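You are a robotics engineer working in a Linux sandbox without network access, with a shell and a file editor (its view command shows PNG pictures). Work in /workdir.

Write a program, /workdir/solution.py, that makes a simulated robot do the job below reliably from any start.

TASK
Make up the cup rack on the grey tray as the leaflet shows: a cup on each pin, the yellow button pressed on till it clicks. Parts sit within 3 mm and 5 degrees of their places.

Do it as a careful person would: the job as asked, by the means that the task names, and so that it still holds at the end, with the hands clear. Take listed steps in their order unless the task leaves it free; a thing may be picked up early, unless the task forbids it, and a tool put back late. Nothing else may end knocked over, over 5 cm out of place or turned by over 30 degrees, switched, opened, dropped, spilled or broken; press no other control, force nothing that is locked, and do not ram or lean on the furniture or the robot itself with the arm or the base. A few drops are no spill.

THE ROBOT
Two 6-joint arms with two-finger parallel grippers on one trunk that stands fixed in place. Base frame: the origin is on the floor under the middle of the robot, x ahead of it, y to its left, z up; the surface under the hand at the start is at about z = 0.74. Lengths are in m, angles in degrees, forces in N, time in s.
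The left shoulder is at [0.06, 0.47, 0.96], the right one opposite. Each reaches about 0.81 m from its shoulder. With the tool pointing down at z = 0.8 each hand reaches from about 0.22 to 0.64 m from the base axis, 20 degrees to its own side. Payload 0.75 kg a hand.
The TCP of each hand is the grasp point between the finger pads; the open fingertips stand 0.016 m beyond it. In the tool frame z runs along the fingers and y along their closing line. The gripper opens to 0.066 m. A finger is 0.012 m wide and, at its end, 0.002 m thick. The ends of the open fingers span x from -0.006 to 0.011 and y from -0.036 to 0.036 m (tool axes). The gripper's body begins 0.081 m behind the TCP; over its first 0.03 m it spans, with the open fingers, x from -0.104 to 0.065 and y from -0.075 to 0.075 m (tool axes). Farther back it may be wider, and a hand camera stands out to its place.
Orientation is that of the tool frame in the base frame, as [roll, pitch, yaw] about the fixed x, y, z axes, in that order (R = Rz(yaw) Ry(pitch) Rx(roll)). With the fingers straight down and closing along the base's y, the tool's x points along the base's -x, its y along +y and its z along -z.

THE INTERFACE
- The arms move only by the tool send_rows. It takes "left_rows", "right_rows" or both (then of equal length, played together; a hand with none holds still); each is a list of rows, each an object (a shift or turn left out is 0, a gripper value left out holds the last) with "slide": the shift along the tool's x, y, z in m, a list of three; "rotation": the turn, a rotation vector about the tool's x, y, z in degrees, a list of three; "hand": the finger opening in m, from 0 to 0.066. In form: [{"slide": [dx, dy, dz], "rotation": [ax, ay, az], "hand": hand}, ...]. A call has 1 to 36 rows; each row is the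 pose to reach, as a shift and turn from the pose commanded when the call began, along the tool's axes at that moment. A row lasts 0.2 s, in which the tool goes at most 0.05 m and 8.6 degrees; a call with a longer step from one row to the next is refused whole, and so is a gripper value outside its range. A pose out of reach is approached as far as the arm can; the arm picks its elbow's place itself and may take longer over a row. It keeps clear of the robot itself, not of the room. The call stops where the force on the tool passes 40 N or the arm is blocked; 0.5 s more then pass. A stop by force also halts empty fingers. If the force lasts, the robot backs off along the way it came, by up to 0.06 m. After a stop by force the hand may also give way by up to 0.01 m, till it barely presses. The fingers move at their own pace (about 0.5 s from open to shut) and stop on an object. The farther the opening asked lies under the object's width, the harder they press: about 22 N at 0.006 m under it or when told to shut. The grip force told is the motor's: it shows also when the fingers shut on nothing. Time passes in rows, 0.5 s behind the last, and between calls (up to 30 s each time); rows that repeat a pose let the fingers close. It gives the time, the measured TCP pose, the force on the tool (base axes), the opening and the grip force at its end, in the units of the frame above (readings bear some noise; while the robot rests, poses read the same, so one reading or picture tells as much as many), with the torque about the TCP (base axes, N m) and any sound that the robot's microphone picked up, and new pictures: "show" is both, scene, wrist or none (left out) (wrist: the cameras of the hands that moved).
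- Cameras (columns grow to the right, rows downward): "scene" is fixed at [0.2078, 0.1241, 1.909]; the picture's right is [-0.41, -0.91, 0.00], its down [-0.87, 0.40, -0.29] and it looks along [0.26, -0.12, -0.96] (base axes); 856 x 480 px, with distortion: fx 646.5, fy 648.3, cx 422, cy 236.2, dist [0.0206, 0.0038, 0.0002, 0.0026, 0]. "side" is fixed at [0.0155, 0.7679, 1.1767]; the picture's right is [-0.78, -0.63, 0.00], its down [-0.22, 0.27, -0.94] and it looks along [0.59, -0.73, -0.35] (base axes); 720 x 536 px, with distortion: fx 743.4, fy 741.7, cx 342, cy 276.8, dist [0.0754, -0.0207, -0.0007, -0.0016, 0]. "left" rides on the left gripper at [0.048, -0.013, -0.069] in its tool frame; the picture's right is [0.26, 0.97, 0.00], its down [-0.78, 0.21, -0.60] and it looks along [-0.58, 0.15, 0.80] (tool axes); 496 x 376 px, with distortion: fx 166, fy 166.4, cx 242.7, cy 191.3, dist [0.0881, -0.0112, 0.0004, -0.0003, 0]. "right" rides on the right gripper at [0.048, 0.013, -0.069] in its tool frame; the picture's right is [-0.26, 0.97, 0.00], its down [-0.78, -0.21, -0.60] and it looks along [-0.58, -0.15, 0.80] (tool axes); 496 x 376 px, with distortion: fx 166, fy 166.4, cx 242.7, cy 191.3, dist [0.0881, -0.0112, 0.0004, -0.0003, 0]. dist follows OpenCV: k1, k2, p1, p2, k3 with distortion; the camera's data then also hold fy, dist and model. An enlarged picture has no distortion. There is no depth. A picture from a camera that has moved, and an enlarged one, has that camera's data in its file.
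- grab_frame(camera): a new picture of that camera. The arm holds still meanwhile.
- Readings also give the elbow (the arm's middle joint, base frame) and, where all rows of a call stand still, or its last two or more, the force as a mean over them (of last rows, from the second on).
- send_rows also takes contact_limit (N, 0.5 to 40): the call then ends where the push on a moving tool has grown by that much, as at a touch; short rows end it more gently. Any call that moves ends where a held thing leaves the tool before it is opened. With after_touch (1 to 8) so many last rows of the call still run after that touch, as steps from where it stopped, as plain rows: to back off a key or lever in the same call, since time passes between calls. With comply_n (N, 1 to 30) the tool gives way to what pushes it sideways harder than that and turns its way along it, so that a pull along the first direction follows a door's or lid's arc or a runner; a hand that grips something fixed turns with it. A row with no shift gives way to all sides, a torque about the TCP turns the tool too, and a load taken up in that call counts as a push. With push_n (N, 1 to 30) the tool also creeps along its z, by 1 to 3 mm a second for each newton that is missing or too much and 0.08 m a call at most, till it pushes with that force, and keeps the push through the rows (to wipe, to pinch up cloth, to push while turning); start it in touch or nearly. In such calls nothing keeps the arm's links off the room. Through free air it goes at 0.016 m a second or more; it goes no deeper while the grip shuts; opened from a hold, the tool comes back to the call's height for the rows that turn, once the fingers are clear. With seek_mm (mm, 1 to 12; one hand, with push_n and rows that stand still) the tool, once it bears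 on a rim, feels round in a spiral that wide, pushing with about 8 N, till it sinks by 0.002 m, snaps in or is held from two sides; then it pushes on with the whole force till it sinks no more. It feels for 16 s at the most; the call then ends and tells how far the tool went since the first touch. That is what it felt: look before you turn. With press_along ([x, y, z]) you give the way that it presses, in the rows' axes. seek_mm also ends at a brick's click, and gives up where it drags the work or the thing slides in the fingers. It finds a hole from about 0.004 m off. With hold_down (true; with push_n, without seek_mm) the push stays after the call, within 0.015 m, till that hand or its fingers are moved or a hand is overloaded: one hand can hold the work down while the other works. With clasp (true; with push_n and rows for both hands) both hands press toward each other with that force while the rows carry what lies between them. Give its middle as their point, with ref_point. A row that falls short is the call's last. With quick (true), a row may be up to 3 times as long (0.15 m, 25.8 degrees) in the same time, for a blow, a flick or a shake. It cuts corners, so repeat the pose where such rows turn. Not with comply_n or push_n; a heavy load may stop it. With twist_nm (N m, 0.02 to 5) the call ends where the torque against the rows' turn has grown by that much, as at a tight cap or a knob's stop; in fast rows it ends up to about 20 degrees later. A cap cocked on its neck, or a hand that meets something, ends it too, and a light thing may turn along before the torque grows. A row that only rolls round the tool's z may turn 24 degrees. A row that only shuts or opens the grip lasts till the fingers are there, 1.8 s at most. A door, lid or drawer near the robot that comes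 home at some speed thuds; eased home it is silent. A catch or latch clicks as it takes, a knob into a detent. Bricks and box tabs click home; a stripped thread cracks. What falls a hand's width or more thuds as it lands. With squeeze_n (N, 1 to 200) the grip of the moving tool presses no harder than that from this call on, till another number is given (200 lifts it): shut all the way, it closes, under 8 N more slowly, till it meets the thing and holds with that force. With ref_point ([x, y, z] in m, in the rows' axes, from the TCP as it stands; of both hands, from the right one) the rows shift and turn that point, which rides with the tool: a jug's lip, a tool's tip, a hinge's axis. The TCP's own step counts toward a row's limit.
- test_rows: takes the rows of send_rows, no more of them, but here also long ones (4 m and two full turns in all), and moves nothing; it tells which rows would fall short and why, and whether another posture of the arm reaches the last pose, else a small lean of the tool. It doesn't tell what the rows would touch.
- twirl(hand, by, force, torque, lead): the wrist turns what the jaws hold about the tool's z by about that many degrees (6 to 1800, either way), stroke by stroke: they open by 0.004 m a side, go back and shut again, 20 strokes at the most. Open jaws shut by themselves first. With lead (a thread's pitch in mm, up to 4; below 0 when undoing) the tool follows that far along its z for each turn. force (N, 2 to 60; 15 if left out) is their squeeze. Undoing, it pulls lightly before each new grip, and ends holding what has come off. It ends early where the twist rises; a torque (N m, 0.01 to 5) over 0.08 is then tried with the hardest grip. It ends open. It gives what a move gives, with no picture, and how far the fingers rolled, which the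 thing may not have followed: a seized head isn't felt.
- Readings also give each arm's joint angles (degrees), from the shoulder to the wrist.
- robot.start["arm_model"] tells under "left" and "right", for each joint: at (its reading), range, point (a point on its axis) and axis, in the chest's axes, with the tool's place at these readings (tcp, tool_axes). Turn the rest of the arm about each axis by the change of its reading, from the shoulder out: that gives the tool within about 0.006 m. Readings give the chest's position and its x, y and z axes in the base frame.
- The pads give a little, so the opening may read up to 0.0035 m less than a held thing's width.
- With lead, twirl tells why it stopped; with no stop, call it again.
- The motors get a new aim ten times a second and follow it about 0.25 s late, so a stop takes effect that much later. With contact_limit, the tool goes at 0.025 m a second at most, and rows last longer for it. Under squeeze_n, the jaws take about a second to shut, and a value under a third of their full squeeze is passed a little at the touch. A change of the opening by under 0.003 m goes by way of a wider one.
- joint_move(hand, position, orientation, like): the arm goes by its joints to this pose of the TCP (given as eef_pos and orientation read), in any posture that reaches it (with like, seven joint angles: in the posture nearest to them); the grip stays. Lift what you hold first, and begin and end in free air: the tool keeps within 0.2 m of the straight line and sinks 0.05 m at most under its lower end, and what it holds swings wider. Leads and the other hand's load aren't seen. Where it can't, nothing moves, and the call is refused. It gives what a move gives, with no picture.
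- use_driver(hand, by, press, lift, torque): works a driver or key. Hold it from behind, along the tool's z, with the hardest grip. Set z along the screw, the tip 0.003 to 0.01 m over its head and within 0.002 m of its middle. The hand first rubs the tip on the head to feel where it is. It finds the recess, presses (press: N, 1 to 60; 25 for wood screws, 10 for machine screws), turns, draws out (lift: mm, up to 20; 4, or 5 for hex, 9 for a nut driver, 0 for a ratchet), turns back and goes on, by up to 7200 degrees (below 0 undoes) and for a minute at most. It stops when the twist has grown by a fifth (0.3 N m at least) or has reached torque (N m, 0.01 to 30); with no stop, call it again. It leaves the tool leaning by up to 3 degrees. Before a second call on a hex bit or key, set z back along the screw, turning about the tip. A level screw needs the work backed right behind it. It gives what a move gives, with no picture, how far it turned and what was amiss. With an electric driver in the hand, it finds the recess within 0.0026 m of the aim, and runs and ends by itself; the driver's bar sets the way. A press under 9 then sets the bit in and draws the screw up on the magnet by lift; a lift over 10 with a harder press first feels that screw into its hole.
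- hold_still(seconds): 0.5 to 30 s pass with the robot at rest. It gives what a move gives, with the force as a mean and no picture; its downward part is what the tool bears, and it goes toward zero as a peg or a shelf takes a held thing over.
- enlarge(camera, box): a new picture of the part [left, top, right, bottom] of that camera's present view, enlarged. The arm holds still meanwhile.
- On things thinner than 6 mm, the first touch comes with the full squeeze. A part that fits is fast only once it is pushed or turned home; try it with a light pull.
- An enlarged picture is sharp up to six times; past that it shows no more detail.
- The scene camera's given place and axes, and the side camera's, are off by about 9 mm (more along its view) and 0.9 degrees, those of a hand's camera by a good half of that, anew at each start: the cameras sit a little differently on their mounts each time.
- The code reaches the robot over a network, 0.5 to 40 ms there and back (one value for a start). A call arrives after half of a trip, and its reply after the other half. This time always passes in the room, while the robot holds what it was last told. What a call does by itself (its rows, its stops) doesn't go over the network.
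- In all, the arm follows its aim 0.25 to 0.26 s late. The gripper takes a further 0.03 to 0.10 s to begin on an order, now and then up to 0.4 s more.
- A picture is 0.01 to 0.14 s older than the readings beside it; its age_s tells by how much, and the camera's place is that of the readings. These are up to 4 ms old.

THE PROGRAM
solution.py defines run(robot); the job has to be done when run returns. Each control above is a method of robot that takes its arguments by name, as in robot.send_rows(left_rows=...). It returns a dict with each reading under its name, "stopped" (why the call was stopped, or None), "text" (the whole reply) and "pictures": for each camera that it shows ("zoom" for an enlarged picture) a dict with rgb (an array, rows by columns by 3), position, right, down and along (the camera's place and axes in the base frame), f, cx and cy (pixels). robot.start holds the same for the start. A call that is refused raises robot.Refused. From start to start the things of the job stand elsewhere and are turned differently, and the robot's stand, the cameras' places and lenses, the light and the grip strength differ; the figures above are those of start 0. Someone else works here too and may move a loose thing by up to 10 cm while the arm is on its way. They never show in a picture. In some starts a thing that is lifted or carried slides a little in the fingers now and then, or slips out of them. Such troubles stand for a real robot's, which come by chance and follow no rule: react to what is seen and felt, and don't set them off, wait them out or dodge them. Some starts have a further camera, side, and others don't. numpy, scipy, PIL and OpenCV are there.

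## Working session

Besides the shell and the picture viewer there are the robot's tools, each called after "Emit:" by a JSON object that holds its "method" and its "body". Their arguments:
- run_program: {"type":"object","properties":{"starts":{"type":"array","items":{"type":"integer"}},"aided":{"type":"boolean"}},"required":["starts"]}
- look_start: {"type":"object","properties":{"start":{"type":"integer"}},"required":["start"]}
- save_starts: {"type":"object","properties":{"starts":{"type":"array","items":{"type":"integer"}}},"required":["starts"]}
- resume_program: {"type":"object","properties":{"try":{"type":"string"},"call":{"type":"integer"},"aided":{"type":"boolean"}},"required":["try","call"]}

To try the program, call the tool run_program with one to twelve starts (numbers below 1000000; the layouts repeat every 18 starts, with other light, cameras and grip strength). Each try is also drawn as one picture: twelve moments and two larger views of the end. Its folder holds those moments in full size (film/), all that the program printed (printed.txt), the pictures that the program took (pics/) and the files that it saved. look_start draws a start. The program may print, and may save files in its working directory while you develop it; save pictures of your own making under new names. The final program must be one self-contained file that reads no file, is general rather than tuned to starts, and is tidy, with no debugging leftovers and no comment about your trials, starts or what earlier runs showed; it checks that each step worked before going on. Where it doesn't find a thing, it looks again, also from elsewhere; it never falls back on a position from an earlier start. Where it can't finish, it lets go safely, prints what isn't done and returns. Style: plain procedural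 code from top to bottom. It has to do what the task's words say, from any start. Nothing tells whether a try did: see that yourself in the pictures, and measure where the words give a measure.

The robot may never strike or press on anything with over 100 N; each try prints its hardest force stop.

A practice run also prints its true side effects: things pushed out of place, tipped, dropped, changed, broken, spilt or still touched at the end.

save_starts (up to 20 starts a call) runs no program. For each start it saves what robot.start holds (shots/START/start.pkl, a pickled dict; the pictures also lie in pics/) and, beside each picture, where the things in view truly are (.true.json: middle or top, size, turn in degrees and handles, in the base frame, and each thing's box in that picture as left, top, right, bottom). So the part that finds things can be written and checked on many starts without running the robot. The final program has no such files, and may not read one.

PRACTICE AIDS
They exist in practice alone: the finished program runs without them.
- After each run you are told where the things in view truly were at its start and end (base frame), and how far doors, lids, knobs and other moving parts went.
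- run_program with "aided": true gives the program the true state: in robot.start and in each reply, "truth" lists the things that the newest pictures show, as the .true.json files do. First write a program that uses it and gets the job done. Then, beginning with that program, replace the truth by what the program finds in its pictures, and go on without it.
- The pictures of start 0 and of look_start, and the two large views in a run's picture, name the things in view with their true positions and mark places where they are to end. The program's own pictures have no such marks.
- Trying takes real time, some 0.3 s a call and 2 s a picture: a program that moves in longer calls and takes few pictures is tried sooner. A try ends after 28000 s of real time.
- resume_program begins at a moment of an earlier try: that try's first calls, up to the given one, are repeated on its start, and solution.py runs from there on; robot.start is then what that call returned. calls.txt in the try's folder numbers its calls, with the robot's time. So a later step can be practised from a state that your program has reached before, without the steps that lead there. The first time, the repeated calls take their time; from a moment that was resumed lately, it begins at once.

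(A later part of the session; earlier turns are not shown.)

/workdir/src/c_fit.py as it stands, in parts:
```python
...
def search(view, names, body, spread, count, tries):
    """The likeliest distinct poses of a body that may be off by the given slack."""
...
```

```bash
cd /workdir; awk '/c236 /,/c262 /' runs/027_start121/trace.txt | cut -c1-230
```

```text
[73 c236 456s]   locate pin 4 0.77 step [ 0.   0.3 -0.   0.1  0.   0. ] sd [0.2 0.1 0.1 0.1 0.2 1.5] pin 4:340/0.8
[74 c236 456s]   locate right 0.77 step [ 0.4 -0.1 -0.6 -0.1  0.  -0. ] sd [0.8 0.8 0.5 0.2 0.2 0.2] tray:319/0.9 bar:207/0.6 cup 1:12/1.0 cup 2:72/0.6 cup 4:60/0.8
[74 c237 458s]     send_rows r {'n': 3} t367 [483.2  51.8 888.1] F [8.4, 10.3, -4.1] w15.2 27.3   
[74 c237 458s]       err [ 0.9  1.2 -2.7] dq [ 0.6  5.6 -5.4 -1.6 -0.6  1.5] q [51. 54. 41. -2. 57. -0.] way [ 1 -1  1 -1 -1  1]
[75 c239 460s]   locate pin 4 0.75 step [ 0.  0. -0.  0.  0.  0.] sd [0.2 0.1 0.1 0.1 0.2 1.5] pin 4:334/0.8
[76 c239 460s]   locate right 0.74 step [ 0.4 -0.2  0.  -0.1 -0.1  0. ] sd [0.7 0.8 0.4 0.1 0.2 0.2] tray:320/0.9 bar:197/0.6 cup 2:66/0.6 cup 4:56/0.8
[76 c240 461s]     send_rows r {'n': 2} t368 [482.7  51.  880.1] F [14.4, 17.6, -5.0] w15.2 27.2   
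[76 c240 461s]       err [ 0.6  0.4 -0.6] dq [-0.  -0.2  2.2 -0.6 -3.6  0.9] q [51. 54. 42. -2. 56. -0.] way [ 1 -1  1 -1 -1 -1]
[76 c241 462s]     send_rows r {'n': 3} t369 [479.9  51.1 880.9] F [-0.1, -0.2, -7.3] w15.2 26.8   
[76 c241 462s]       err [-3.  -0.   0.8] dq [ 1.6 -1.3 -0.1  0.8  4.8  1.3] q [51. 54. 42. -1. 56. -0.] way [ 1 -1 -1  1  1 -1]
[76 c242 463s]     send_rows r {'n': 3} t370 [483.8  53.7 884.7] F [-0.7, 0.8, -0.6] w15.2 26.6   
[76 c242 463s]       err [2.3 3.7 3.8] dq [  0.5   3.4 -11.6   0.3   1.5  -2.8] q [51. 54. 41. -1. 56. -1.] way [-1  1 -1 -1 -1 -1]
[76 c243 464s]     send_rows r {'n': 3} t371 [482.1  50.8 876.9] F [14.1, 17.6, -4.8] w15.2 27.5   
[76 c243 464s]       err [-0.2 -0.2 -3.8] dq [ 0.8  2.8  1.6 -2.5 -2.9  2.6] q [51. 54. 42. -2. 56. -0.] way [-1 -1  1 -1 -1  1]
[76 c244 465s]     send_rows r {'n': 3} t373 [480.4  50.3 879.8] F [0.4, 1.2, -7.8] w15.2 26.8   
[76 c244 465s]       err [-2.7 -0.8 -0.9] dq [ 0.6 -0.3  0.9  1.9  3.9  0.7] q [51. 54. 42. -1. 56. -0.] way [-1 -1 -1  1  1 -1]
[76 c244 465s] << centre True
[76 c245 467s]     send_rows r {'n': 6} t374 [482.5  50.4 869.7] F [1.0, 2.5, 1.1] w15.2 27.1   
[76 c245 467s]       err [0.5 0.4 3.9] dq [-0.4 -5.4  3.9  0.6 -2.  -0.1] q [51. 54. 44. -1. 53. -0.] way [-1  1  1 -1 -1 -1]
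[76 c246 470s]     send_rows r {'n': 8} t376 [481.8  48.7 858.5] F [-2.2, -2.0, 6.0] w15.4 26.7   
[76 c246 470s]       err [-0.4 -2.1  1.7] dq [-0.2 -5.1  6.  -1.7  0.5  0.5] q [51. 54. 45. -2. 52. -0.] way [-1  1  1 -1 -1 -1]
[77 c248 472s]   locate pin 4 0.77 step [ 2.6  0.8  0.2  0.5 -1.9  0. ] sd [0.2 0.1 0.1 0.1 0.2 1.5] pin 4:365/0.8
[78 c248 472s]   locate right 0.78 step [ 0.4  0.  -0.3  0.  -0.1 -0.1] sd [0.7 0.7 0.4 0.1 0.2 0.2] tray:346/0.9 bar:203/0.7 cup 1:20/0.9 cup 2:52/0.8 cup 4:49/0.7
[78 c248 472s] << off_seat pin 4 1.6 [ 1.1  0.7 -1.   1.  -1.6]
[78 c248 472s] << lower (True, array([ 1.1,  0.7, -1. ,  1. , -1.6]))
[78 c249 473s]     send_rows r {'n': 2} t378 [482.   48.8 858.4] F [-1.3, -0.4, 5.0] w15.6 9.5   
[78 c250 476s]     send_rows r {'n': 2} t379 [480.5  46.1 850.1] F [-6.4, -8.3, 1.5] w17.6 0.6   
[78 c251 479s]     send_rows r {'n': 2} t380 [478.7  45.4 848.3] F [-12.0, -13.1, 0.2] w21.8 0.0   
[78 c252 481s]     send_rows r {'n': 2} t381 [480.2  45.6 847. ] F [-4.1, -5.5, 0.1] w32.8 0.0   
[78 c253 488s]     send_rows r {'n': 12} t384 [454.6  15.  935.3] F [9.4, 13.7, -0.7] w32.8 0.0   
[78 c253 488s]       err [ 0.6 -1.1  4.1] dq [-1.1 -6.3  4.9  0.  -3.6 -1.8] q [51. 39. 59. -2. 54. -0.] way [-1 -1  1 -1  1 -1]
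[79 c255 491s]   locate right 0.62 step [ 1.4  0.2 -0.6 -0.  -0.2  0.1] sd [0.7 0.7 0.5 0.1 0.2 0.1] tray:279/0.9 bar:197/0.6 button:58/0.7 cup 1:60/0.5 pin 2:48/0.6 cup 2:74/0.9 cup 3:24/0.7 pin 4:436/0.3 cup 4:93/0.7 cup 5:54/0.
[79 c255 491s] << try_plan (True, 'pin 4')
[79 c256 506s]     send_rows r {'n': 36} t393 [ 237.8 -691.4 1118.2] F [4.7, -4.5, 4.3] w32.8 0.1   
[79 c257 511s]     send_rows r {'n': 12} t396 [ 131.2 -778.1 1076.3] F [-0.5, 5.8, -2.7] w32.8 0.1   
[79 c257 511s]       err [1.  2.  4.2] dq [-0.7 -7.4 -0.4  5.   1.2 -2.6] q [-78. -17. 105.   1.  78.  -7.] way [-1  1 -1  1 -1 -1]
[79 c257 511s] << travel (True, 'right')
[80 c260 517s] == survey tray:137/0.70 leaflet:135/0.85 block:62/0.90 cup 1:20/0.87 cup 2:21/0.84 cup 3:24/0.84 cup 4:20/0.82 cup 5:21/0.71 pin 1:190/0.79 pin 2:98/0.17!! pin 3:101/0.77 pin 4:97/0.27!! pin 5:102/0.76 button:65/0.6
[80 c271 540s]     send_rows l {'n': 29} t403 [ 315.1  194.4 1001.7] F [-1.1, 2.0, -0.2] w66.0 0.0   
[80 c271 540s]       err [-0.1 -1.1 -2.8] dq [-3.4  4.2  0.3  4.3 -1.6 -5.2] q [-46.  -3. 106.  -3.  66.  -2.] way [-1  1 -1  1 -1 -1]
[80 c271 540s] << travel (True, 'left')
[81 c272 541s]   locate left 0.71 step [ 0.5 -0.2 -1.5 -0.1  0.4  0.1] sd [1.2 1.5 1.4 0.3 0.2 0.2] tray:81/0.7 bar:73/0.5 block:10/0.6 button:23/0.7 pin 1:26/0.5 cup 1:35/0.8 cup 2:36/0.9 cup 4:40/0.9 pin 5:54/0.7 cup 5:68/0.9
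[81 c272 541s] << look_with_hand (True, 'left', -45)
[81 c273 546s]     send_rows l {'n': 28} t410 [ 150.2  769.6 1076. ] F [3.1, 6.2, 2.8] w66.0 0.1   
[81 c273 546s]       err [-0.7 -1.9  3.8] dq [ 4.1 -5.9 -1.4 -6.1  4.1  7.9] q [ 77. -17. 106.  -5.  79.   3.] way [ 1 -1  1 -1  1  1]
[81 c273 546s] << travel (True, 'left')
[81 c274 550s]     send_rows r {'n': 28} t416 [ 316.6 -204.3 1001.1] F [0.7, -1.2, 2.8] w65.8 0.1   
[81 c274 550s]       err [0.8 0.9 0.3] dq [ 3.5 -0.2  0.3 -6.8 -3.9  7.8] q [ 47.  -5. 108.  -1.  64.   1.] way [ 1  1  1 -1 -1  1]
[81 c274 550s] << travel (True, 'right')
[82 c275 551s]   locate right 0.72 step [ 0.7 -0.7  0.4 -0.2  0.1 -0.1] sd [1.1 1.  0.9 0.2 0.2 0.2] tray:162/0.6 bar:116/0.7 block:157/0.9 button:19/0.8 pin 1:71/0.8 cup 1:26/0.8 pin 3:29/0.6 cup 3:16/0.7 pin 5:65/0.6
[82 c275 551s] << look_with_hand (True, 'right', -45)
[82 c276 556s]     send_rows r {'n': 28} t422 [ 129.6 -776.3 1077.7] F [1.4, -0.5, -2.0] w65.8 0.0   
[82 c276 556s]       err [-0.4  2.7  4.7] dq [-2.1 -9.7  0.8  3.9  1.4 -7. ] q [-78. -17. 106.   1.  78.  -7.] way [-1 -1 -1  1  1 -1]
[82 c276 556s] << travel (True, 'right')
[82 c277 560s]     send_rows l {'n': 22} t427 [430.6 429.7 995.9] F [-8.1, 0.8, -2.3] w66.0 0.1   
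[82 c277 560s]       err [-0.9 -0.4 -7.2] dq [-3.2  6.1  6.1  4.9 -4.8 -6.1] q [ -4.  -3. 107.  -4.  65.  -1.] way [-1  1 -1  1  1 -1]
[82 c277 560s] << travel (True, 'left')
[83 c278 561s]   locate left 0.73 step [ 1.3  0.  -1.1 -0.4 -0.1  0.2] sd [2.3 2.4 2.  0.3 0.3 0.4] tray:29/0.6 cup 1:43/0.7 cup 2:80/0.8
[83 c278 561s] << look_with_hand (True, 'left', -5)
[83 c279 565s]     send_rows l {'n': 23} t432 [ 152.8  770.7 1075.1] F [-0.5, 1.1, -2.3] w66.0 0.0   
[83 c279 565s]       err [-0.6 -1.6  4.2] dq [ 1.  -6.7 -1.2 -1.2  2.5  1.4] q [ 76. -16. 106.  -5.  79.   2.] way [ 1 -1 -1  1  1 -1]
[83 c279 565s] << travel (True, 'left')
[83 c280 568s]     send_rows r {'n': 22} t437 [ 424.5 -445.2  997.4] F [-6.9, -1.4, -2.5] w65.8 0.0   
[83 c280 568s]       err [-0.1 -1.  -4.9] dq [-0.9  5.5  2.8 -1.4 -2.   0.8] q [  4.  -5. 109.  -0.  65.  -2.] way [ 1  1 -1 -1 -1  1]
[83 c280 568s] << travel (True, 'right')
[84 c281 569s]   locate right 0.73 step [-0.7  0.2  1.2  0.2  0.1 -0.2] sd [1.1 1.  0.8 0.2 0.2 0.2] tray:156/0.8 bar:77/0.6 block:94/0.9 pin 1:34/0.6 pin 3:137/0.7 pin 5:73/0.6
[84 c281 569s] << look_with_hand (True, 'right', -5)
[84 c282 573s]     send_rows r {'n': 23} t442 [ 128.  -777.3 1077.7] F [1.2, 0.7, -4.9] w65.8 0.0   
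[84 c282 573s]       err [-0.3  0.7  4.1] dq [ 0.7 -4.8 -2.8 -1.7  2.1  1.4] q [-78. -17. 105.   1.  79.  -7.] way [-1 -1 -1 -1  1  1]
[84 c282 573s] << travel (True, 'right')
[84 c283 577s]     send_rows l {'n': 32} t449 [174.9 110.3 997.9] F [-2.4, 7.1, -3.4] w66.0 0.0   
[84 c283 577s]       err [ 0.5  0.4 -5.4] dq [-0.2  6.3  2.4  2.2 -1.5  0.5] q [-70.  -3. 106.  -4.  66.  -1.] way [ 1  1 -1  1  1  1]
[84 c283 577s] << travel (True, 'left')
[85 c284 578s]   locate left 0.72 step [ 1.1  0.5 -0.2  0.2  0.1 -0. ] sd [1.5 1.5 1.5 0.3 0.2 0.2] tray:100/0.6 bar:35/0.8 block:43/0.5 pin 1:25/0.6 cup 1:53/0.7 cup 2:61/1.0 pin 3:44/0.6 cup 3:26/0.8 cup 4:73/0.9 pin 5:46/0.6 cu
[85 c284 578s] << look_with_hand (True, 'left', -70)
[85 c285 583s]     send_rows l {'n': 34} t457 [ 152.2  771.  1077.3] F [2.5, 2.2, -3.0] w66.0 0.1   
[85 c285 583s]       err [ 0.5 -1.6  6.2] dq [ 0.6 -8.  -3.5 -3.6  3.1  2.8] q [ 76. -17. 105.  -5.  79.   2.] way [ 1 -1 -1 -1  1  1]
[85 c285 583s] << travel (True, 'left')
[85 c286 588s]     send_rows r {'n': 32} t464 [ 175.  -115.2  996.1] F [-2.8, -5.8, -2.4] w65.8 0.1   
[85 c286 588s]       err [-1.4 -1.  -3.9] dq [ 0.3  5.6 -0.1  2.6  5.2 -1.9] q [ 72.  -3. 107.  -1.  65.   1.] way [-1  1 -1  1  1 -1]
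[85 c286 588s] << travel (True, 'right')
[86 c287 589s]   locate right 0.71 step [ 1.  -0.6 -0.1 -0.2 -0.   0. ] sd [1.3 1.3 1.2 0.2 0.2 0.2] tray:185/0.6 bar:80/0.9 cup 1:24/0.8 cup 2:27/0.8 pin 3:53/0.6 cup 3:19/0.7 cup 4:28/0.7 pin 5:100/0.7 cup 5:26/0.7
[86 c287 589s] << look_with_hand (True, 'right', -70)
[86 c287 589s] >> try_plan cost=0.5 hand=right name=pin 1 height=88 lean=20 turn=-4.0 seat bar [0. 0. 1.]
[86 c288 592s]     send_rows r {'n': 20} t469 [ 565.8 -353.8  939.7] F [-10.3, -1.3, -1.2] w35.6 0.0   
[86 c288 592s]       err [ 0.6  0.5 -2.1] dq [ 0.6  2.9 -0.5 -0.8 -1.6  4.5] q [13. 20. 89. -1. 49. -1.] way [-1  1 -1  1  1 -1]
[86 c288 592s] << travel (True, 'right')
[87 c290 595s]   locate right 0.79 step [-0.6  0.1 -0.2 -0.   0.4 -0.1] sd [0.8 0.8 0.4 0.1 0.1 0.2] tray:29/1.0 block:172/1.0 pin 1:409/0.6
[87 c291 596s]     send_rows r {'n': 4} t470 [ 570.8 -353.9  924.1] F [0.9, 0.9, 3.5] w35.6 0.0   
[87 c291 596s]       err [0.5 0.2 0.2] dq [ 0.5  0.  -0.  -1.4 -1.6 -3.3] q [13. 22. 90. -1. 46. -2.] way [-1  1  1  1 -1 -1]
[87 c292 597s]     send_rows r {'n': 8} t472 [ 591.6 -349.4  863.1] F [-8.5, -2.4, 1.9] w35.6 0.1   
[87 c292 597s]       err [ 0.   0.1 -1.4] dq [ 0.1  2.3 -1.7 -0.2  1.6  5. ] q [13. 30. 87. -0. 40. -1.] way [-1  1 -1  1 -1  1]
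[88 c294 599s]   locate right 0.74 step [ 0.   0.1 -0.4 -0.1  0.3  0. ] sd [1.  1.  0.4 0.1 0.2 0.3] block:166/0.9 pin 1:505/0.6
[88 c295 601s]     send_rows r {'n': 3} t474 [ 597.3 -348.7  853.9] F [-8.7, -0.4, 1.8] w35.6 0.0   
[88 c295 601s]       err [ 1.2  0.  -0. ] dq [-0.3  0.6 -0.1 -0.1 -3.7 -4.1] q [13. 32. 87. -1. 38. -2.] way [-1  1 -1 -1 -1 -1]
[88 c295 601s] << approach True
[88 c296 603s]     send_rows r {'n': 2} t475 [ 597.4 -348.5  853.9] F [-6.1, -0.8, 0.8] w15.4 26.2   
[88 c297 606s]     send_rows r {'n': 16} t479 [ 595.2 -349.6  900.3] F [2.4, 1.6, -7.2] w15.4 26.9   
[88 c297 606s]       err [-3.7 -1.7 -3.4] dq [-1.   2.6  0.4  0.8  6.  -2.8] q [13. 28. 84. -0. 46. -3.] way [-1 -1 -1 -1  1 -1]
[88 c297 606s] << pick True
[89 c298 607s]   locate pin 1 0.71 step [ 2.4  0.7 -0.2  0.5 -1.5 -0. ] sd [0.4 0.3 0.2 0.2 0.4 1.5] pin 1:211/0.7
[89 c299 612s]     send_rows r {'n': 25} t485 [486.6 -87.7 900.4] F [-1.8, 0.2, 0.8] w15.4 26.6   
[89 c299 612s]       err [ 0.3  0.9 -0.6] dq [-0.3  0.   1.5  0.8 -3.5  3.9] q [ 46.  35.  71. -14.  57.  40.] way [-1  1  1 -1 -1  1]
[89 c299 612s] << travel (True, 'right')
[90 c301 615s]   locate pin 1 0.72 step [-0.5  0.2 -0.7 -0.   1.   0. ] sd [0.1 0.1 0.2 0.1 0.2 1.5] pin 1:317/0.7
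[91 c301 615s]   locate right 0.73 step [ 0.8 -0.8 -0.6 -0.  -0.  -0. ] sd [0.7 0.9 0.3 0.1 0.1 0.2] tray:264/0.8 bar:508/0.7 block:62/0.8 cup 1:82/0.6 pin 3:135/0.8 cup 3:32/0.9 pin 5:304/0.7
[91 c302 617s]     send_rows r {'n': 3} t486 [488.2 -85.7 894.1] F [-4.6, -6.2, 4.9] w15.4 26.9   
[91 c302 617s]       err [2.  1.4 4.2] dq [ 0.4 -4.4  1.1 -2.3 -3.6 -2.3] q [ 46.  36.  71. -15.  55.  41.] way [ 1  1  1 -1 -1  1]
[91 c303 619s]     send_rows r {'n': 3} t488 [488.6 -85.5 894.2] F [-5.3, -6.0, 2.8] w15.4 27.1   
[91 c303 619s]       err [1.8 1.5 4.4] dq [ 0.3 -0.4 -7.2 -0.7  5.3  2.2] q [ 46.  36.  71. -15.  56.  41.] way [-1  1 -1  1  1  1]
[91 c304 620s]     send_rows r {'n': 3} t489 [491.6 -85.4 894.1] F [4.4, 5.4, 9.3] w15.4 27.2   
[91 c304 620s]       err [5.6 2.7 4.2] dq [-2.8 -1.2 -4.2  0.8 -6.3 -3.7] q [ 46.  36.  71. -15.  55.  41.] way [-1  1  1  1 -1 -1]
[91 c305 622s]     send_rows r {'n': 2} t490 [489.3 -88.3 891.2] F [3.1, 3.2, 6.1] w15.4 26.8   
[91 c305 622s]       err [ 2.7 -1.8  1.3] dq [-1.5 -0.4 -1.3 -3.9  0.9  1. ] q [ 46.  36.  71. -16.  55.  41.] way [ 1  1  1 -1  1  1]
[91 c306 623s]     send_rows r {'n': 3} t491 [486.2 -88.6 893.8] F [6.8, 6.2, 1.2] w15.2 26.6   
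[91 c306 623s]       err [-1.2 -1.8  2.6] dq [-0.7 -5.   3.4  1.1  2.6  0.6] q [ 46.  36.  72. -15.  56.  41.] way [ 1 -1  1  1  1 -1]
[92 c308 625s]   locate pin 1 0.72 step [ 1.2  0.4  0.3  0.2 -0.9  0. ] sd [0.2 0.1 0.2 0.1 0.2 1.5] pin 1:327/0.7
[93 c308 626s]   locate right 0.73 step [-0.  -0.2 -0.1  0.  -0.   0. ] sd [0.7 0.8 0.3 0.1 0.1 0.1] tray:262/0.8 bar:520/0.7 block:58/0.8 cup 1:77/0.6 pin 3:132/0.8 cup 3:28/0.9 pin 5:293/0.7
[93 c309 628s]     send_rows r {'n': 4} t492 [490.7 -90.3 876.6] F [0.0, -4.3, 4.6] w15.4 26.8   
[93 c309 628s]       err [ 2.6 -4.  -4.7] dq [-5.1  4.3  1.   0.6 -2.7 -1.6] q [ 45.  38.  71. -14.  55.  40.] way [-1  1 -1  1 -1 -1]
[93 c310 630s]     send_rows r {'n': 3} t494 [484.7 -86.3 877.3] F [5.9, 3.9, -4.6] w15.4 27.5   
[93 c310 630s]       err [-3.8 -0.9 -3.9] dq [ 2.8  4.3 -1.2 -0.8  6.1  2.3] q [ 46.  38.  71. -15.  56.  41.] way [ 1 -1 -1 -1  1  1]
[93 c311 632s]     send_rows r {'n': 3} t495 [484.5 -86.4 877.1] F [8.2, 9.5, -1.5] w15.4 27.4   
[93 c311 632s]       err [-4.1  0.1 -4.2] dq [ 1.1  1.   5.3  4.3 -2.4 -2.5] q [ 46.  37.  71. -14.  55.  40.] way [-1 -1  1  1 -1 -1]
[93 c312 633s]     send_rows r {'n': 3} t496 [485.7 -86.4 878.9] F [0.4, 0.0, -6.8] w15.4 26.9   
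[93 c312 633s]       err [-2.5 -0.  -2.4] dq [1.2 1.5 1.4 1.4 0.8 1.4] q [ 46.  38.  71. -14.  55.  41.] way [-1 -1 -1 -1  1  1]
[93 c313 634s]     send_rows r {'n': 2} t497 [486.6 -85.8 879.6] F [2.9, 2.5, -4.8] w15.4 27.0   
[93 c313 634s]       err [-0.9  0.9 -1.8] dq [ 1.2  0.6  2.6 -0.3 -3.6  0.6] q [ 46.  37.  71. -14.  55.  41.] way [-1 -1 -1 -1 -1 -1]
[93 c313 634s] << centre True
[93 c314 637s]     send_rows r {'n': 6} t499 [492.  -86.4 876.6] F [-1.5, -1.4, 8.4] w15.4 27.2   
[93 c314 637s]       err [ 6.5  1.2 10.1] dq [-1.6 -7.2 -4.4 -5.3 -0.   1.8] q [ 46.  38.  72. -15.  53.  41.] way [-1  1  1 -1 -1  1]
[93 c315 639s]     send_rows r {'n': 5} t500 [490.7 -88.9 887.3] F [1.8, 1.5, -8.0] w15.2 27.3   
[93 c315 639s]       err [-2.1 -3.3 -4.2] dq [-0.4  1.5  4.5 -1.3  1.3  4.3] q [ 46.  37.  71. -15.  55.  41.] way [-1 -1 -1  1  1 -1]
[94 c317 642s]   locate pin 1 0.72 step [-10.3  -2.5   1.   -1.6   6.8  -0. ] sd [0.1 0.1 0.1 0.1 0.2 1.5] pin 1:331/0.7
[94 c317 642s] << SLID pin 1 True [-10.3  -2.5   1.   -1.6   6.8]
[95 c317 642s]   locate right 0.74 step [ 0.1 -0.2 -0.3 -0.  -0.   0.1] sd [0.7 0.8 0.3 0.1 0.1 0.1] tray:223/0.8 bar:472/0.7 block:54/0.8 cup 1:65/0.7 pin 3:113/0.8 cup 3:21/0.9 pin 5:290/0.7
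[95 c318 644s]     send_rows r {'n': 6} t502 [485.5 -84.  888.4] F [10.7, 9.5, -4.5] w15.2 27.0   
[95 c318 644s]       err [0.6 2.7 0.4] dq [ 1.3  1.  -1.6 -0.8 -2.8  1.7] q [ 48.  34.  78. -22.  47.  48.] way [ 1 -1  1 -1 -1  1]
< truncated lines 139-482 >
...5:49/0.6 cup 5:73/0.9
[145 c536 1166s] << look_with_hand (True, 'left', -45)
[145 c537 1170s]     send_rows l {'n': 29} t951 [ 154.9  774.9 1077.1] F [1.9, 6.3, 3.2] w66.0 0.2   
[145 c537 1170s]       err [2.4 2.2 9.3] dq [ -1.1  -5.9 -10.1  -3.3  -1.2   1.6] q [ 76. -16. 105.  -5.  78.   2.] way [ 1 -1 -1 -1  1  1]
[145 c537 1170s] << travel (True, 'left')
[145 c538 1173s]     send_rows r {'n': 29} t958 [ 317.6 -204.1  998.4] F [0.3, -1.1, 2.5] w66.0 0.0   
[145 c538 1173s]       err [ 2.1 -0.1 -2.9] dq [-0.3  5.7 -1.1 -4.5 -1.3  6.3] q [ 47.  -4. 108.  -1.  65.   1.] way [ 1  1  1 -1 -1  1]
[145 c538 1173s] << travel (True, 'right')
[146 c539 1174s]   locate right 0.72 step [ 0.2  0.2  0.1 -0.1  0.   0. ] sd [1.  1.  0.9 0.2 0.2 0.2] tray:162/0.6 bar:106/0.7 block:159/0.9 button:20/0.9 pin 1:56/0.6 cup 1:26/0.7 pin 3:28/0.6 cup 3:16/0.7 pin 5:65/0.7
[146 c539 1174s] << look_with_hand (True, 'right', -45)
[146 c540 1177s]     send_rows r {'n': 29} t964 [ 128.9 -779.1 1076.4] F [0.8, -2.3, -1.8] w66.0 0.0   
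[146 c540 1177s]       err [2.8 0.8 4.3] dq [ 3.8 -6.5 -1.1  2.4 -2.1 -1. ] q [-78. -17. 105.   2.  78.  -7.] way [-1 -1 -1  1  1 -1]
[146 c540 1177s] << travel (True, 'right')
[146 c541 1180s]     send_rows l {'n': 22} t969 [430.5 431.7 993.5] F [-7.9, 1.2, -2.9] w66.0 0.0   
[146 c541 1180s]       err [-2.9  2.  -7.6] dq [1.2 6.2 6.3 3.1 1.3 1.3] q [ -4.  -3. 107.  -4.  66.   0.] way [-1  1 -1  1  1 -1]
[146 c541 1180s] << travel (True, 'left')
[147 c542 1181s]   locate left 0.77 step [ 0.1  0.  -0.4 -0.  -0.1  0.1] sd [1.5 1.6 1.5 0.2 0.3 0.3] tray:30/0.7 cup 1:38/0.7 cup 2:79/0.9
[147 c542 1181s] << look_with_hand (True, 'left', -5)
[147 c543 1184s]     send_rows l {'n': 23} t975 [ 152.9  771.7 1070.2] F [0.1, 1.1, -4.6] w66.0 0.0   
[147 c543 1184s]       err [ 0.4 -1.   3. ] dq [-2.5 -3.8 -1.8  2.3  2.2 -1.5] q [ 76. -16. 106.  -5.  79.   2.] way [ 1 -1 -1  1  1 -1]
[147 c543 1184s] << travel (True, 'left')
[147 c544 1187s]     send_rows r {'n': 22} t980 [ 425.  -447.9  997. ] F [-7.1, -1.6, -2.2] w66.0 0.2   
[147 c544 1187s]       err [ 1.  -3.4 -5.9] dq [-5.9  8.5  1.3  0.7 -2.2 -3.9] q [  4.  -5. 109.  -0.  65.  -3.] way [ 1  1 -1 -1 -1  1]
[147 c544 1187s] << travel (True, 'right')
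[148 c545 1188s]   locate right 0.78 step [-0.2 -0.1  0.6  0.2  0.  -0.1] sd [1.1 1.  0.8 0.2 0.2 0.2] tray:155/0.9 bar:77/0.7 block:95/1.0 pin 3:141/0.7 pin 5:67/0.7
[148 c545 1188s] << look_with_hand (True, 'right', -5)
[148 c546 1191s]     send_rows r {'n': 23} t985 [ 127.7 -778.  1074.7] F [1.3, -0.2, -3.5] w66.0 0.2   
[148 c546 1191s]       err [1.6 1.5 2.3] dq [ 3.7 -4.2 -0.1 -0.4  0.8  3.5] q [-79. -17. 106.   2.  78.  -7.] way [-1 -1 -1 -1  1  1]
[148 c546 1191s] << travel (True, 'right')
[148 c547 1195s]     send_rows l {'n': 32} t992 [177.4 109.7 998.1] F [-3.3, 7.4, -2.3] w66.0 0.1   
[148 c547 1195s]       err [ 2.6  1.2 -4.8] dq [4.4 6.8 0.5 0.1 1.  2. ] q [-70.  -2. 106.  -4.  66.  -1.] way [ 1  1 -1  1  1  1]
[148 c547 1195s] << travel (True, 'left')
[149 c548 1197s]   locate left 0.73 step [ 0.1 -0.1 -0.1  0.  -0.  -0. ] sd [1.2 1.2 1.2 0.2 0.1 0.2] tray:98/0.6 bar:30/0.8 block:44/0.5 pin 1:36/0.7 cup 1:51/0.7 cup 2:60/1.0 pin 3:44/0.7 cup 3:29/0.8 cup 4:75/0.9 pin 5:47/0.6 c
[149 c548 1197s] << look_with_hand (True, 'left', -70)
[149 c549 1201s]     send_rows l {'n': 34} t999 [ 154.7  772.6 1070.2] F [1.0, 0.9, -3.9] w66.0 0.1   
[149 c549 1201s]       err [ 2.4 -0.1  2.7] dq [-3.2 -4.2 -0.4 -1.7 -3.5  0.1] q [ 76. -16. 106.  -5.  78.   2.] way [ 1 -1 -1 -1  1  1]
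[149 c549 1201s] << travel (True, 'left')
[149 c550 1204s]     send_rows r {'n': 32} t1006 [ 176.8 -114.   995.3] F [-3.5, -5.6, -1.7] w66.0 0.1   
[149 c550 1204s]       err [ 1.  -1.3 -4.5] dq [-2.1  4.3  3.  -0.  -0.3 -0.3] q [ 72.  -3. 107.  -1.  65.   1.] way [-1  1 -1  1  1 -1]
[149 c550 1204s] << travel (True, 'right')
[150 c551 1206s]   locate right 0.70 step [ 0.1  0.2 -0.1 -0.2  0.1 -0. ] sd [1.2 1.2 1.1 0.2 0.1 0.2] tray:185/0.6 bar:76/0.9 pin 1:16/0.6 cup 1:26/0.8 cup 2:27/0.8 pin 3:57/0.6 cup 3:19/0.7 cup 4:28/0.7 pin 5:95/0.7 cup 5:26/0.7
[150 c551 1206s] << look_with_hand (True, 'right', -70)
[150 c551 1206s] >> try_plan cost=inf
[150 c551 1206s] << try_plan (False, None)
[150 c552 1210s]     send_rows r {'n': 34} t1014 [ 127.4 -778.8 1074.7] F [0.2, -0.5, -4.2] w66.0 0.0   
[150 c552 1210s]       err [1.5 1.1 3. ] dq [ 2.2 -4.2 -1.3  1.3  1.1 -0.8] q [-79. -16. 106.   1.  78.  -7.] way [-1 -1 -1  1  1 -1]
[150 c552 1210s] << travel (True, 'right')
[151 c555 1216s] == survey tray:143/0.66 leaflet:135/0.84 block:69/0.90 cup 1:20/0.89 cup 2:20/0.87 cup 3:24/0.86 cup 4:19/0.82 cup 5:21/0.74 pin 2:192/0.07!! pin 2:191/0.06!! pin 2:193/0.04!! pin 2:195/0.03!! pin 2:194/0.04!! pin
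[151 c566 1235s]     send_rows l {'n': 28} t1021 [316.7 196.3 996.9] F [-3.4, 5.1, -0.8] w66.0 0.0   
[151 c566 1235s]       err [-0.2  1.8 -5.7] dq [ 1.9  4.1  5.7 -0.3 -2.9 -1.6] q [-45.  -3. 107.  -4.  65.  -1.] way [-1  1  1  1 -1 -1]
[151 c566 1235s] << travel (True, 'left')
[152 c567 1236s]   locate left 0.74 step [ 0.1  0.1 -0.2 -0.   0.1  0. ] sd [0.9 1.1 1.  0.2 0.2 0.2] tray:77/0.7 bar:65/0.6 block:10/0.7 button:23/0.8 pin 1:55/0.6 cup 1:35/0.8 cup 2:35/0.9 cup 4:40/0.9 pin 5:49/0.7 cup 5:69/0.9
[152 c567 1236s] << look_with_hand (True, 'left', -45)
[152 c568 1241s]     send_rows l {'n': 28} t1028 [ 151.6  771.8 1077.6] F [2.4, 6.2, 2.9] w66.0 0.1   
[152 c568 1241s]       err [-1.  -1.  10.1] dq [  4.5 -10.9  -7.6  -5.    5.    8.9] q [ 76. -17. 105.  -5.  79.   3.] way [ 1 -1 -1 -1  1  1]
[152 c568 1241s] << travel (True, 'left')
[152 c569 1244s]     send_rows r {'n': 29} t1034 [ 317.1 -203.2  997.8] F [0.8, -1.5, 2.3] w66.0 0.1   
[152 c569 1244s]       err [ 1.6  0.8 -3.5] dq [ 0.2  5.9  0.  -2.6 -3.7  2.1] q [ 47.  -4. 108.  -1.  65.   0.] way [ 1  1  1 -1 -1  1]
[152 c569 1244s] << travel (True, 'right')
[153 c570 1246s]   locate right 0.71 step [ 0.1 -0.1  0.1 -0.  -0.   0.1] sd [1.  1.  0.9 0.2 0.2 0.2] tray:162/0.6 bar:106/0.8 block:162/0.9 button:20/0.9 pin 1:55/0.6 cup 1:26/0.7 pin 3:30/0.6 cup 3:16/0.7 pin 5:67/0.6
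[153 c570 1246s] << look_with_hand (True, 'right', -45)
[153 c571 1250s]     send_rows r {'n': 29} t1041 [ 126.9 -777.  1077.3] F [1.4, -1.9, -1.6] w66.0 0.0   
[153 c571 1250s]       err [0.8 2.8 5.3] dq [ 0.6 -8.6 -1.6  2.6  4.1 -2.7] q [-79. -17. 105.   2.  79.  -8.] way [-1 -1 -1  1  1 -1]
[153 c571 1250s] << travel (True, 'right')
[153 c572 1253s]     send_rows l {'n': 22} t1046 [432.  428.4 994.3] F [-7.3, 1.0, -3.0] w66.0 0.0   
[153 c572 1253s]       err [-1.3 -1.3 -6.7] dq [-4.7  6.3  4.9  5.1 -2.2 -7.9] q [ -4.  -3. 107.  -4.  65.  -0.] way [-1  1 -1  1  1 -1]
[153 c572 1253s] << travel (True, 'left')
[154 c573 1254s]   locate left 0.77 step [-0.   0.1 -0.2 -0.1 -0.   0.1] sd [1.5 1.5 1.5 0.2 0.3 0.3] tray:31/0.7 cup 1:43/0.8 cup 2:79/0.9
[154 c573 1254s] << look_with_hand (True, 'left', -5)
[154 c574 1257s]     send_rows l {'n': 23} t1051 [ 151.1  772.  1070. ] F [0.5, 0.6, -3.2] w66.0 0.0   
[154 c574 1257s]       err [-1.5 -0.6  2.9] dq [ 0.7 -3.4 -2.2  2.6  3.1 -1.6] q [ 76. -16. 106.  -5.  79.   2.] way [ 1 -1 -1  1  1 -1]
[154 c574 1257s] << travel (True, 'left')
[154 c575 1260s]     send_rows r {'n': 22} t1056 [ 425.  -447.2  997.8] F [-6.8, -1.5, -1.6] w66.0 0.0   
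[154 c575 1260s]       err [ 1.  -2.7 -5.2] dq [-3.7  7.7  0.8 -1.4 -1.9  1. ] q [  4.  -5. 109.  -0.  65.  -2.] way [ 1  1 -1 -1 -1  1]
[154 c575 1260s] << travel (True, 'right')
[155 c576 1261s]   locate right 0.78 step [-0.1  0.1  0.7  0.1  0.  -0.1] sd [1.1 1.  0.8 0.2 0.2 0.2] tray:152/0.9 bar:76/0.7 block:95/1.0 pin 3:141/0.7 pin 5:67/0.7
[155 c576 1261s] << look_with_hand (True, 'right', -5)
[155 c577 1265s]     send_rows r {'n': 23} t1061 [ 126.2 -776.8 1075.6] F [0.3, -1.3, -4.1] w66.0 0.1   
[155 c577 1265s]       err [0.4 2.7 3.2] dq [ 2.3 -8.5  2.4 -1.   0.3  0.2] q [-79. -17. 106.   1.  78.  -7.] way [-1 -1 -1 -1  1  1]
[155 c577 1265s] << travel (True, 'right')
[155 c578 1269s]     send_rows l {'n': 32} t1068 [174.1 108.1 998.2] F [-3.0, 6.9, -2.2] w66.0 0.1   
[155 c578 1269s]       err [-0.6 -0.5 -4.7] dq [-0.9  8.7 -2.2 -0.4  3.6 -1.2] q [-71.  -2. 105.  -4.  66.  -2.] way [ 1  1 -1  1  1  1]
[155 c578 1269s] << travel (True, 'left')
[156 c579 1271s]   locate left 0.72 step [ 0.  -0.1 -0.1  0.  -0.  -0. ] sd [1.2 1.2 1.2 0.2 0.1 0.2] tray:100/0.6 bar:32/0.8 block:44/0.5 pin 1:29/0.6 cup 1:53/0.7 cup 2:61/1.0 pin 3:44/0.7 cup 3:26/0.8 cup 4:75/0.9 pin 5:47/0.7 
[156 c579 1271s] << look_with_hand (True, 'left', -70)
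[156 c580 1276s]     send_rows l {'n': 34} t1076 [ 151.2  770.8 1072.7] F [1.3, -0.2, -4.6] w66.0 0.0   
[156 c580 1276s]       err [-1.2 -1.9  5.5] dq [ 2.9 -9.7 -0.4 -2.5  1.3  4.9] q [ 76. -16. 106.  -5.  79.   3.] way [ 1 -1 -1 -1  1  1]
[156 c580 1276s] << travel (True, 'left')
[156 c581 1280s]     send_rows r {'n': 32} t1083 [ 175.9 -112.4  995.8] F [-3.3, -6.2, -2.3] w66.0 0.0   
[156 c581 1280s]       err [ 0.1  0.2 -4. ] dq [-0.2  6.9 -1.   0.2  2.1 -0.6] q [ 73.  -3. 106.  -1.  65.   1.] way [-1  1 -1  1  1 -1]
[156 c581 1280s] << travel (True, 'right')
[157 c582 1282s]   locate right 0.70 step [ 0.1 -0.1 -0.2 -0.1  0.1  0. ] sd [1.2 1.2 1.1 0.2 0.1 0.2] tray:184/0.6 bar:75/0.9 pin 1:19/0.6 cup 1:26/0.7 cup 2:27/0.8 pin 3:54/0.6 cup 3:19/0.7 cup 4:28/0.7 pin 5:99/0.8 cup 5:26/0.7
[157 c582 1282s] << look_with_hand (True, 'right', -70)
[157 c582 1282s] >> try_plan cost=inf
[157 c582 1282s] << try_plan (False, None)
[157 c583 1286s]     send_rows r {'n': 34} t1091 [ 127.8 -779.5 1075. ] F [1.2, -0.5, -4.2] w66.0 0.1   
[157 c583 1286s]       err [1.8 0.4 3.5] dq [ 2.1 -2.8 -3.5  1.8  1.8  2.1] q [-79. -16. 105.   1.  78.  -7.] way [-1 -1 -1  1  1 -1]
[157 c583 1286s] << travel (True, 'right')
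[158 c586 1291s] == survey tray:143/0.66 leaflet:135/0.84 block:69/0.90 cup 1:20/0.89 cup 2:20/0.87 cup 3:24/0.85 cup 4:19/0.82 cup 5:21/0.75 pin 2:192/0.06!! pin 2:191/0.06!! pin 2:193/0.04!! pin 2:195/0.03!! pin 2:194/0.04!! pin
[158 c597 1311s]     send_rows l {'n': 29} t1099 [317.7 194.1 993.2] F [-4.0, 4.8, -1.0] w66.0 0.1   
[158 c597 1311s]       err [ 0.7 -0.3 -9.4] dq [ 0.3 10.4  5.5  0.1 -8.1 -3.8] q [-45.  -2. 107.  -4.  65.  -1.] way [-1  1  1  1 -1 -1]
[158 c597 1311s] << travel (True, 'left')
[159 c598 1312s]   locate left 0.73 step [ 0.2  0.1 -0.2 -0.   0.1  0. ] sd [0.9 1.  1.  0.2 0.2 0.2] tray:78/0.6 bar:66/0.6 block:10/0.6 button:22/0.8 pin 1:55/0.6 cup 1:36/0.8 cup 2:36/0.9 cup 4:41/0.9 pin 5:50/0.6 cup 5:71/0.9
[159 c598 1312s] << look_with_hand (True, 'left', -45)
[159 c599 1316s]     send_rows l {'n': 29} t1105 [ 153.4  773.2 1077.4] F [2.7, 6.0, 1.9] w66.0 0.0   
[159 c599 1316s]       err [ 0.9  0.4 10.1] dq [ 1.8 -9.6 -8.3 -4.9  1.2  8.8] q [ 76. -16. 105.  -5.  78.   3.] way [ 1 -1 -1 -1  1  1]
[159 c599 1316s] << travel (True, 'left')
[159 c600 1319s]     send_rows r {'n': 29} t1112 [ 318.3 -204.7  997.2] F [1.1, -0.1, 2.4] w66.0 0.0   
[159 c600 1319s]       err [ 2.8 -0.7 -4.1] dq [-3.2  5.7  1.5 -1.7 -5.  -1.6] q [ 46.  -4. 108.  -1.  64.   0.] way [ 1  1  1 -1 -1  1]
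[159 c600 1319s] << travel (True, 'right')
[160 c601 1321s]   locate right 0.72 step [ 0.2  0.1  0.1 -0.  -0.   0. ] sd [1.  1.  0.9 0.2 0.2 0.2] tray:163/0.6 bar:107/0.8 block:162/0.9 button:20/0.9 pin 1:56/0.6 cup 1:26/0.8 pin 3:29/0.6 cup 3:16/0.8 pin 5:66/0.6
[160 c601 1321s] << look_with_hand (True, 'right', -45)
[160 c602 1324s]     send_rows r {'n': 29} t1118 [ 127.6 -777.8 1078. ] F [2.1, -4.1, -1.1] w66.0 0.1   
[160 c602 1324s]       err [1.7 2.3 6.1] dq [ 2.4 -9.8 -1.5  2.3  1.1 -0.3] q [-79. -17. 105.   2.  78.  -8.] way [-1 -1 -1  1  1 -1]
[160 c602 1324s] << travel (True, 'right')
[160 c603 1328s]     send_rows l {'n': 22} t1123 [431.  428.8 994. ] F [-7.5, 1.5, -3.1] w66.0 0.1   
[160 c603 1328s]       err [-2.4 -0.8 -6.9] dq [-3.8  5.8  5.6  4.4 -0.2 -3.8] q [ -4.  -3. 107.  -4.  65.  -0.] way [-1  1 -1  1  1 -1]
[160 c603 1328s] << travel (True, 'left')
[161 c604 1329s]   locate left 0.77 step [-0.1  0.1 -0.2 -0.  -0.1  0. ] sd [1.4 1.5 1.5 0.2 0.3 0.3] tray:31/0.7 cup 1:39/0.8 cup 2:79/0.9
[161 c604 1329s] << look_with_hand (True, 'left', -5)
[161 c605 1333s]     send_rows l {'n': 23} t1128 [ 151.6  769.6 1070.1] F [0.6, -0.6, -4.4] w66.0 0.2   
[161 c605 1333s]       err [-1.  -2.8  3.3] dq [-1.  -7.7  1.1  2.3  3.4 -1.4] q [ 76. -16. 106.  -5.  79.   2.] way [ 1 -1 -1  1  1 -1]
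[161 c605 1333s] << travel (True, 'left')
[161 c606 1336s]     send_rows r {'n': 22} t1134 [ 425.5 -447.8  997.6] F [-6.3, -2.4, -1.6] w66.0 0.1   
[161 c606 1336s]       err [ 1.6 -3.3 -5.4] dq [-4.4  8.7  0.1 -2.  -2.3 -1.4] q [  4.  -5. 109.  -0.  65.  -3.] way [ 1  1 -1 -1 -1  1]
[161 c606 1336s] << travel (True, 'right')
[162 c607 1337s]   locate right 0.78 step [-0.1  0.1  0.5  0.1  0.1 -0.1] sd [1.1 1.  0.8 0.2 0.2 0.2] tray:152/0.9 bar:76/0.6 block:95/1.0 pin 3:142/0.7 pin 5:66/0.7
[162 c607 1337s] << look_with_hand (True, 'right', -5)
[162 c608 1340s]     send_rows r {'n': 23} t1139 [ 127.4 -776.4 1074.8] F [0.4, -0.8, -3.0] w66.0 0.1   
[162 c608 1340s]       err [1.6 3.3 2.7] dq [ 5.6 -7.9  2.5 -2.3  1.5  3.6] q [-78. -17. 106.   1.  78.  -7.] way [-1 -1 -1 -1  1  1]
[162 c608 1340s] << travel (True, 'right')
[162 c609 1346s]     send_rows l {'n': 32} t1146 [175.9 107.2 997.3] F [-3.3, 7.8, -1.5] w66.0 0.0   
[162 c609 1346s]       err [ 1.1 -1.3 -5.6] dq [ 1.   9.8 -1.3 -0.2 -1.3 -1.9] q [-70.  -2. 105.  -4.  65.  -2.] way [ 1  1 -1  1  1  1]
[162 c609 1346s] << travel (True, 'left')
[163 c610 1347s]   locate left 0.72 step [ 0.2 -0.2 -0.1  0.1  0.  -0. ] sd [1.2 1.2 1.2 0.2 0.1 0.2] tray:100/0.6 bar:32/0.8 block:44/0.5 pin 1:30/0.6 cup 1:53/0.7 cup 2:59/1.0 pin 3:44/0.7 cup 3:26/0.8 cup 4:75/0.9 pin 5:47/0.6
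[163 c610 1347s] << look_with_hand (True, 'left', -70)
[163 c611 1353s]     send_rows l {'n': 34} t1153 [ 152.6  769.3 1070.3] F [0.4, 1.8, -2.9] w66.0 0.1   
[163 c611 1353s]       err [ 0.3 -3.4  3.3] dq [  0.  -11.3   5.   -3.4  -1.8   3.6] q [ 76. -17. 107.  -5.  78.   2.] way [ 1 -1 -1 -1  1  1]
[163 c611 1353s] << travel (True, 'left')
[163 c612 1359s]     send_rows r {'n': 32} t1160 [ 179.3 -114.5  994.4] F [-0.4, -6.9, -2.0] w66.0 0.1   
[163 c612 1359s]       err [ 3.4 -1.9 -5.3] dq [-8.2  6.8  1.4  4.3  1.6 -5.2] q [ 72.  -3. 107.  -1.  65.   1.] way [-1  1 -1  1  1 -1]
[163 c612 1359s] << travel (True, 'right')
[164 c613 1360s]   locate right 0.70 step [ 0.   0.1 -0.3 -0.1  0.1 -0. ] sd [1.2 1.2 1.1 0.2 0.1 0.2] tray:187/0.6 bar:75/0.9 button:6/0.8 pin 1:12/0.6 cup 1:26/0.7 cup 2:27/0.8 pin 3:59/0.6 cup 3:21/0.8 cup 4:28/0.7 pin 5:96/0.7
[164 c613 1360s] << look_with_hand (True, 'right', -70)
[164 c614 1365s]     send_rows r {'n': 34} t1168 [ 128.3 -779.3 1076.5] F [0.9, -2.7, -0.9] w66.0 0.0   
[164 c614 1365s]       err [2.6 0.7 5.1] dq [ 4.7 -4.8 -4.4  0.1  1.7  1.5] q [-78. -17. 105.   1.  78.  -7.] way [-1 -1 -1  1  1 -1]
[164 c614 1365s] << travel (True, 'right')
```

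```bash
cd /workdir; cat > dev/speed.py <<'E'
import re,sys,numpy as np
for run in sys.argv[1:]:
    L=open(f'/workdir/runs/{run}/trace.txt').read().split('\n'); out=[]; tp=0; acc=[0,0]; name='start'
    for l in L:
        m=re.match(r'\[\d+ c\d+ (\d+)s\]',l)
        if not m: continue
        t=int(m[1])
        if '<< lower (True' in l:
            out.append('%s:%.2f'%(name,acc[0]/max(acc[1],.1))); acc=[0,0]; name=cur
        if '>> try_plan' in l and 'name=' in l: cur=re.search(r'name=(\w)',l)[1]+re.search(r'name=(\w+)',l)[1][1]
        n=re.search(r"'n': (\d+)",l)
        if n and int(n[1])>=18: acc[0]+=t-tp; acc[1]+=int(n[1])*.2+.5
        tp=t
    out.append('%s:%.2f'%(name,acc[0]/max(acc[1],.1)))
    print(run,' '.join(out))
E
python3 dev/speed.py 027_start109 027_start110 027_start115 027_start118 027_start120 027_start111 027_start121 027_start119 027_start124 026_start44 026_start36
```

```text
027_start109 start:0.79 ba:0.68 bu:0.68 pi:0.62 pi:0.62 pi:0.74 pi:0.73 pi:0.83 cu:0.71 cu:0.89 cu:0.85 cu:0.68 cu:0.75 cu:0.65
027_start110 start:0.80 ba:0.65 bu:0.71 pi:0.75 pi:0.65 pi:0.74 pi:0.67 pi:0.70 cu:0.83 cu:0.86 cu:0.94 cu:0.77 cu:0.65
027_start115 start:0.78 ba:0.73 bu:0.73 pi:0.61 pi:0.70 pi:0.75 pi:0.84 pi:0.90 cu:1.02 cu:0.80 cu:0.76 cu:0.64 cu:0.66 cu:0.52
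027_start118 start:0.80 ba:0.71 bu:0.67 pi:0.65 pi:0.68 pi:0.83 pi:0.86 pi:0.87 cu:0.87 cu:0.89 cu:0.82 cu:0.80 cu:0.68 cu:0.72 cu:0.73 cu:0.52
027_start120 start:0.76 ba:0.74 bu:0.63 bu:0.68 pi:0.62 pi:0.59 pi:0.72 pi:0.76 pi:0.78 pi:0.80 cu:0.79 cu:0.70 cu:0.77 cu:0.80 cu:0.65
027_start111 start:0.80 ba:0.61 bu:0.73 pi:0.64 pi:0.63 pi:0.89 pi:0.90 pi:2.01 cu:1.05 pi:0.84 pi:0.86
027_start121 start:0.79 ba:0.68 bu:0.68 pi:0.62 pi:0.63 pi:0.75 pi:1.07 pi:0.88
027_start119 start:0.88 ba:0.81 bu:0.81 pi:0.80 pi:0.74 pi:0.99 pi:1.02 pi:0.80 cu:0.78 pi:0.64 pi:0.67 pi:0.59
027_start124 start:0.83 ba:0.72 bu:0.77 pi:0.68 pi:0.67 pi:0.79 pi:0.79 pi:0.84 cu:0.99 cu:0.88 cu:0.70 cu:0.75 cu:0.70 cu:1.00
026_start44 start:0.88 ba:0.88 bu:0.90 cu:0.79 pi:0.76 pi:0.62 pi:0.75 pi:0.76 pi:0.98 pi:0.85 cu:0.81 cu:0.96 cu:0.90 cu:0.80 cu:0.85
026_start36 start:0.84 ba:1.06 bu:0.78 bu:0.80 pi:0.86 pi:0.72 pi:0.80 pi:1.00 pi:0.96 pi:0.97 cu:0.95 cu:1.00 cu:0.87 cu:0.66 cu:1.86 pi:0.59
```

```bash
cd /workdir; nproc; cat > dev/ab.py <<'E'
import time, numpy as np
from scipy.spatial.transform import Rotation
S={}
def look(robot):
    r=robot.grab_frame(camera='scene')
    T=sorted([t for t in r['truth'] if t['name']=='mandrel pin'],key=lambda t:t['centre'][1])
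    return ' '.join('%.1f/%s'%(t['centre'][2]*1e3-832,t.get('tilt')) for t in T)
def rows(robot,label,R,see=True,**k):
    h=S['hand']; t=time.time(); r=robot.send_rows(**{h+'_rows':R},**k); dt=time.time()-t
    S['R']=Rotation.from_euler('xyz',r[h+'_orientation'],degrees=True).as_matrix()
    p=np.array(r[h+'_eef_pos'])*1e3; S.setdefault('p',p)
    print('%-16s x%.1f'%(label,dt/(len(R)*.2+.5)),(p-S['p']).round(1),r[h+'_wrist_force'],'w%.1f'%(r[h+'_grip_width']*1e3),(r['stopped'] or '')[:30],look(robot) if see else '',flush=True); return dt/(len(R)*.2+.5)
def start(robot,hand):
    S['hand']=hand; rows(robot,'start',[{}]*3)
def mv(robot,d,n=4,**k):
    e=S['R'].T@np.array(d)*1e-3
    return rows(robot,'mv %s'%(d,),[{'slide':(e*min(i+1,n)/n).tolist()} for i in range(n+1)],**k)
def grip(robot,*ws,**k): return rows(robot,'grip %s'%(ws,),[{'hand':w*1e-3} for w in ws],**k)
def wait(robot,n=10): return rows(robot,'wait',[{}]*n)
E
cat dev/ab.py - > solution.py <<'E'
def run(robot):
    start(robot,'right'); wait(robot,15)
    print([t for t in robot.grab_frame(camera='scene')['truth'] if t['name'] in('mandrel pin','rack bar')][:2])
    mv(robot,(0,0,6)); wait(robot); mv(robot,(0,0,-6)); mv(robot,(0,0,-6)); wait(robot); mv(robot,(0,0,-8)); wait(robot); mv(robot,(0,0,14)); wait(robot)
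    for a in (4,8,14):
        for d in ((a,0,0),(-a,0,0),(0,a,0),(0,-a,0)):
            mv(robot,d); mv(robot,tuple(-x for x in d))
    wait(robot)
E
grep -n "c28[2-9] " runs/027_start109/trace.txt | cut -c1-170
```

```text
2
474:[88 c282 500s]     send_rows r {'n': 2} t412 [487.4  -4.5 884.3] F [17.5, 17.6, -3.1] w15.1 32.8   
475:[88 c282 500s]       err [-1.3  0.1  0.9] dq [-0.2  0.5 -2.9  2.5  4.6 -1.9] q [ 45.  52.  44.  10.  67. -24.] way [-1 -1  1  1 -1 -1]
476:[88 c283 501s]     send_rows r {'n': 2} t414 [487.9  -4.7 884.7] F [16.3, 15.9, -3.3] w15.1 33.1   
477:[88 c283 501s]       err [-0.5  0.1  0.4] dq [-0.  -2.1  3.4  0.8 -2.   2. ] q [ 45.  51.  44.  10.  67. -24.] way [-1 -1  1 -1 -1  1]
478:[88 c283 501s] << centre True
479:[88 c284 503s]     send_rows r {'n': 8} t416 [488.9  -4.6 873. ] F [-0.7, -0.2, 1.6] w15.1 32.5   
480:[88 c284 503s]       err [1.1 0.1 4.6] dq [ 0.1 -3.4 -1.9 -1.7  2.8 -0.4] q [ 45.  52.  46.  10.  65. -25.] way [-1  1  1 -1 -1 -1]
481:[88 c285 508s]     send_rows r {'n': 7} t418 [488.8  -5.6 861.2] F [0.8, 1.7, 7.4] w15.1 33.0   
482:[88 c285 508s]       err [ 0.4 -0.9  1.8] dq [-1.4 -2.7  2.   1.7  0.7 -4.4] q [ 44.  52.  47.  10.  63. -25.] way [-1  1  1  1 -1 -1]
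483:[89 c287 510s]   locate pin 1 0.78 step [ 0.2  0.5  0.2  0.3 -0.2  0. ] sd [0.2 0.1 0.2 0.1 0.2 1.5] pin 1:318/0.8
484:[90 c287 510s]   locate right 0.78 step [-0.3  0.6  0.2  0.1 -0.3 -0.1] sd [0.8 0.8 0.3 0.1 0.1 0.2] tray:354/0.9 bar:145/0.8 button:31/0.6 cup 1:17/0.7 pin 4:92/0.8 
485:[90 c287 510s] << off_seat pin 1 1.2 [ 0.2  0.2 -1.1  0.4 -0.5]
486:[90 c287 510s] << lower (True, array([ 0.2,  0.2, -1.1,  0.4, -0.5]))
487:[90 c288 512s]     send_rows r {'n': 2} t419 [488.9  -5.5 861.2] F [-2.7, -2.7, -0.8] w15.5 16.8   
488:[90 c289 514s]     send_rows r {'n': 2} t421 [489.3  -5.  861.5] F [7.2, 7.0, 0.8] w17.3 0.1   
```

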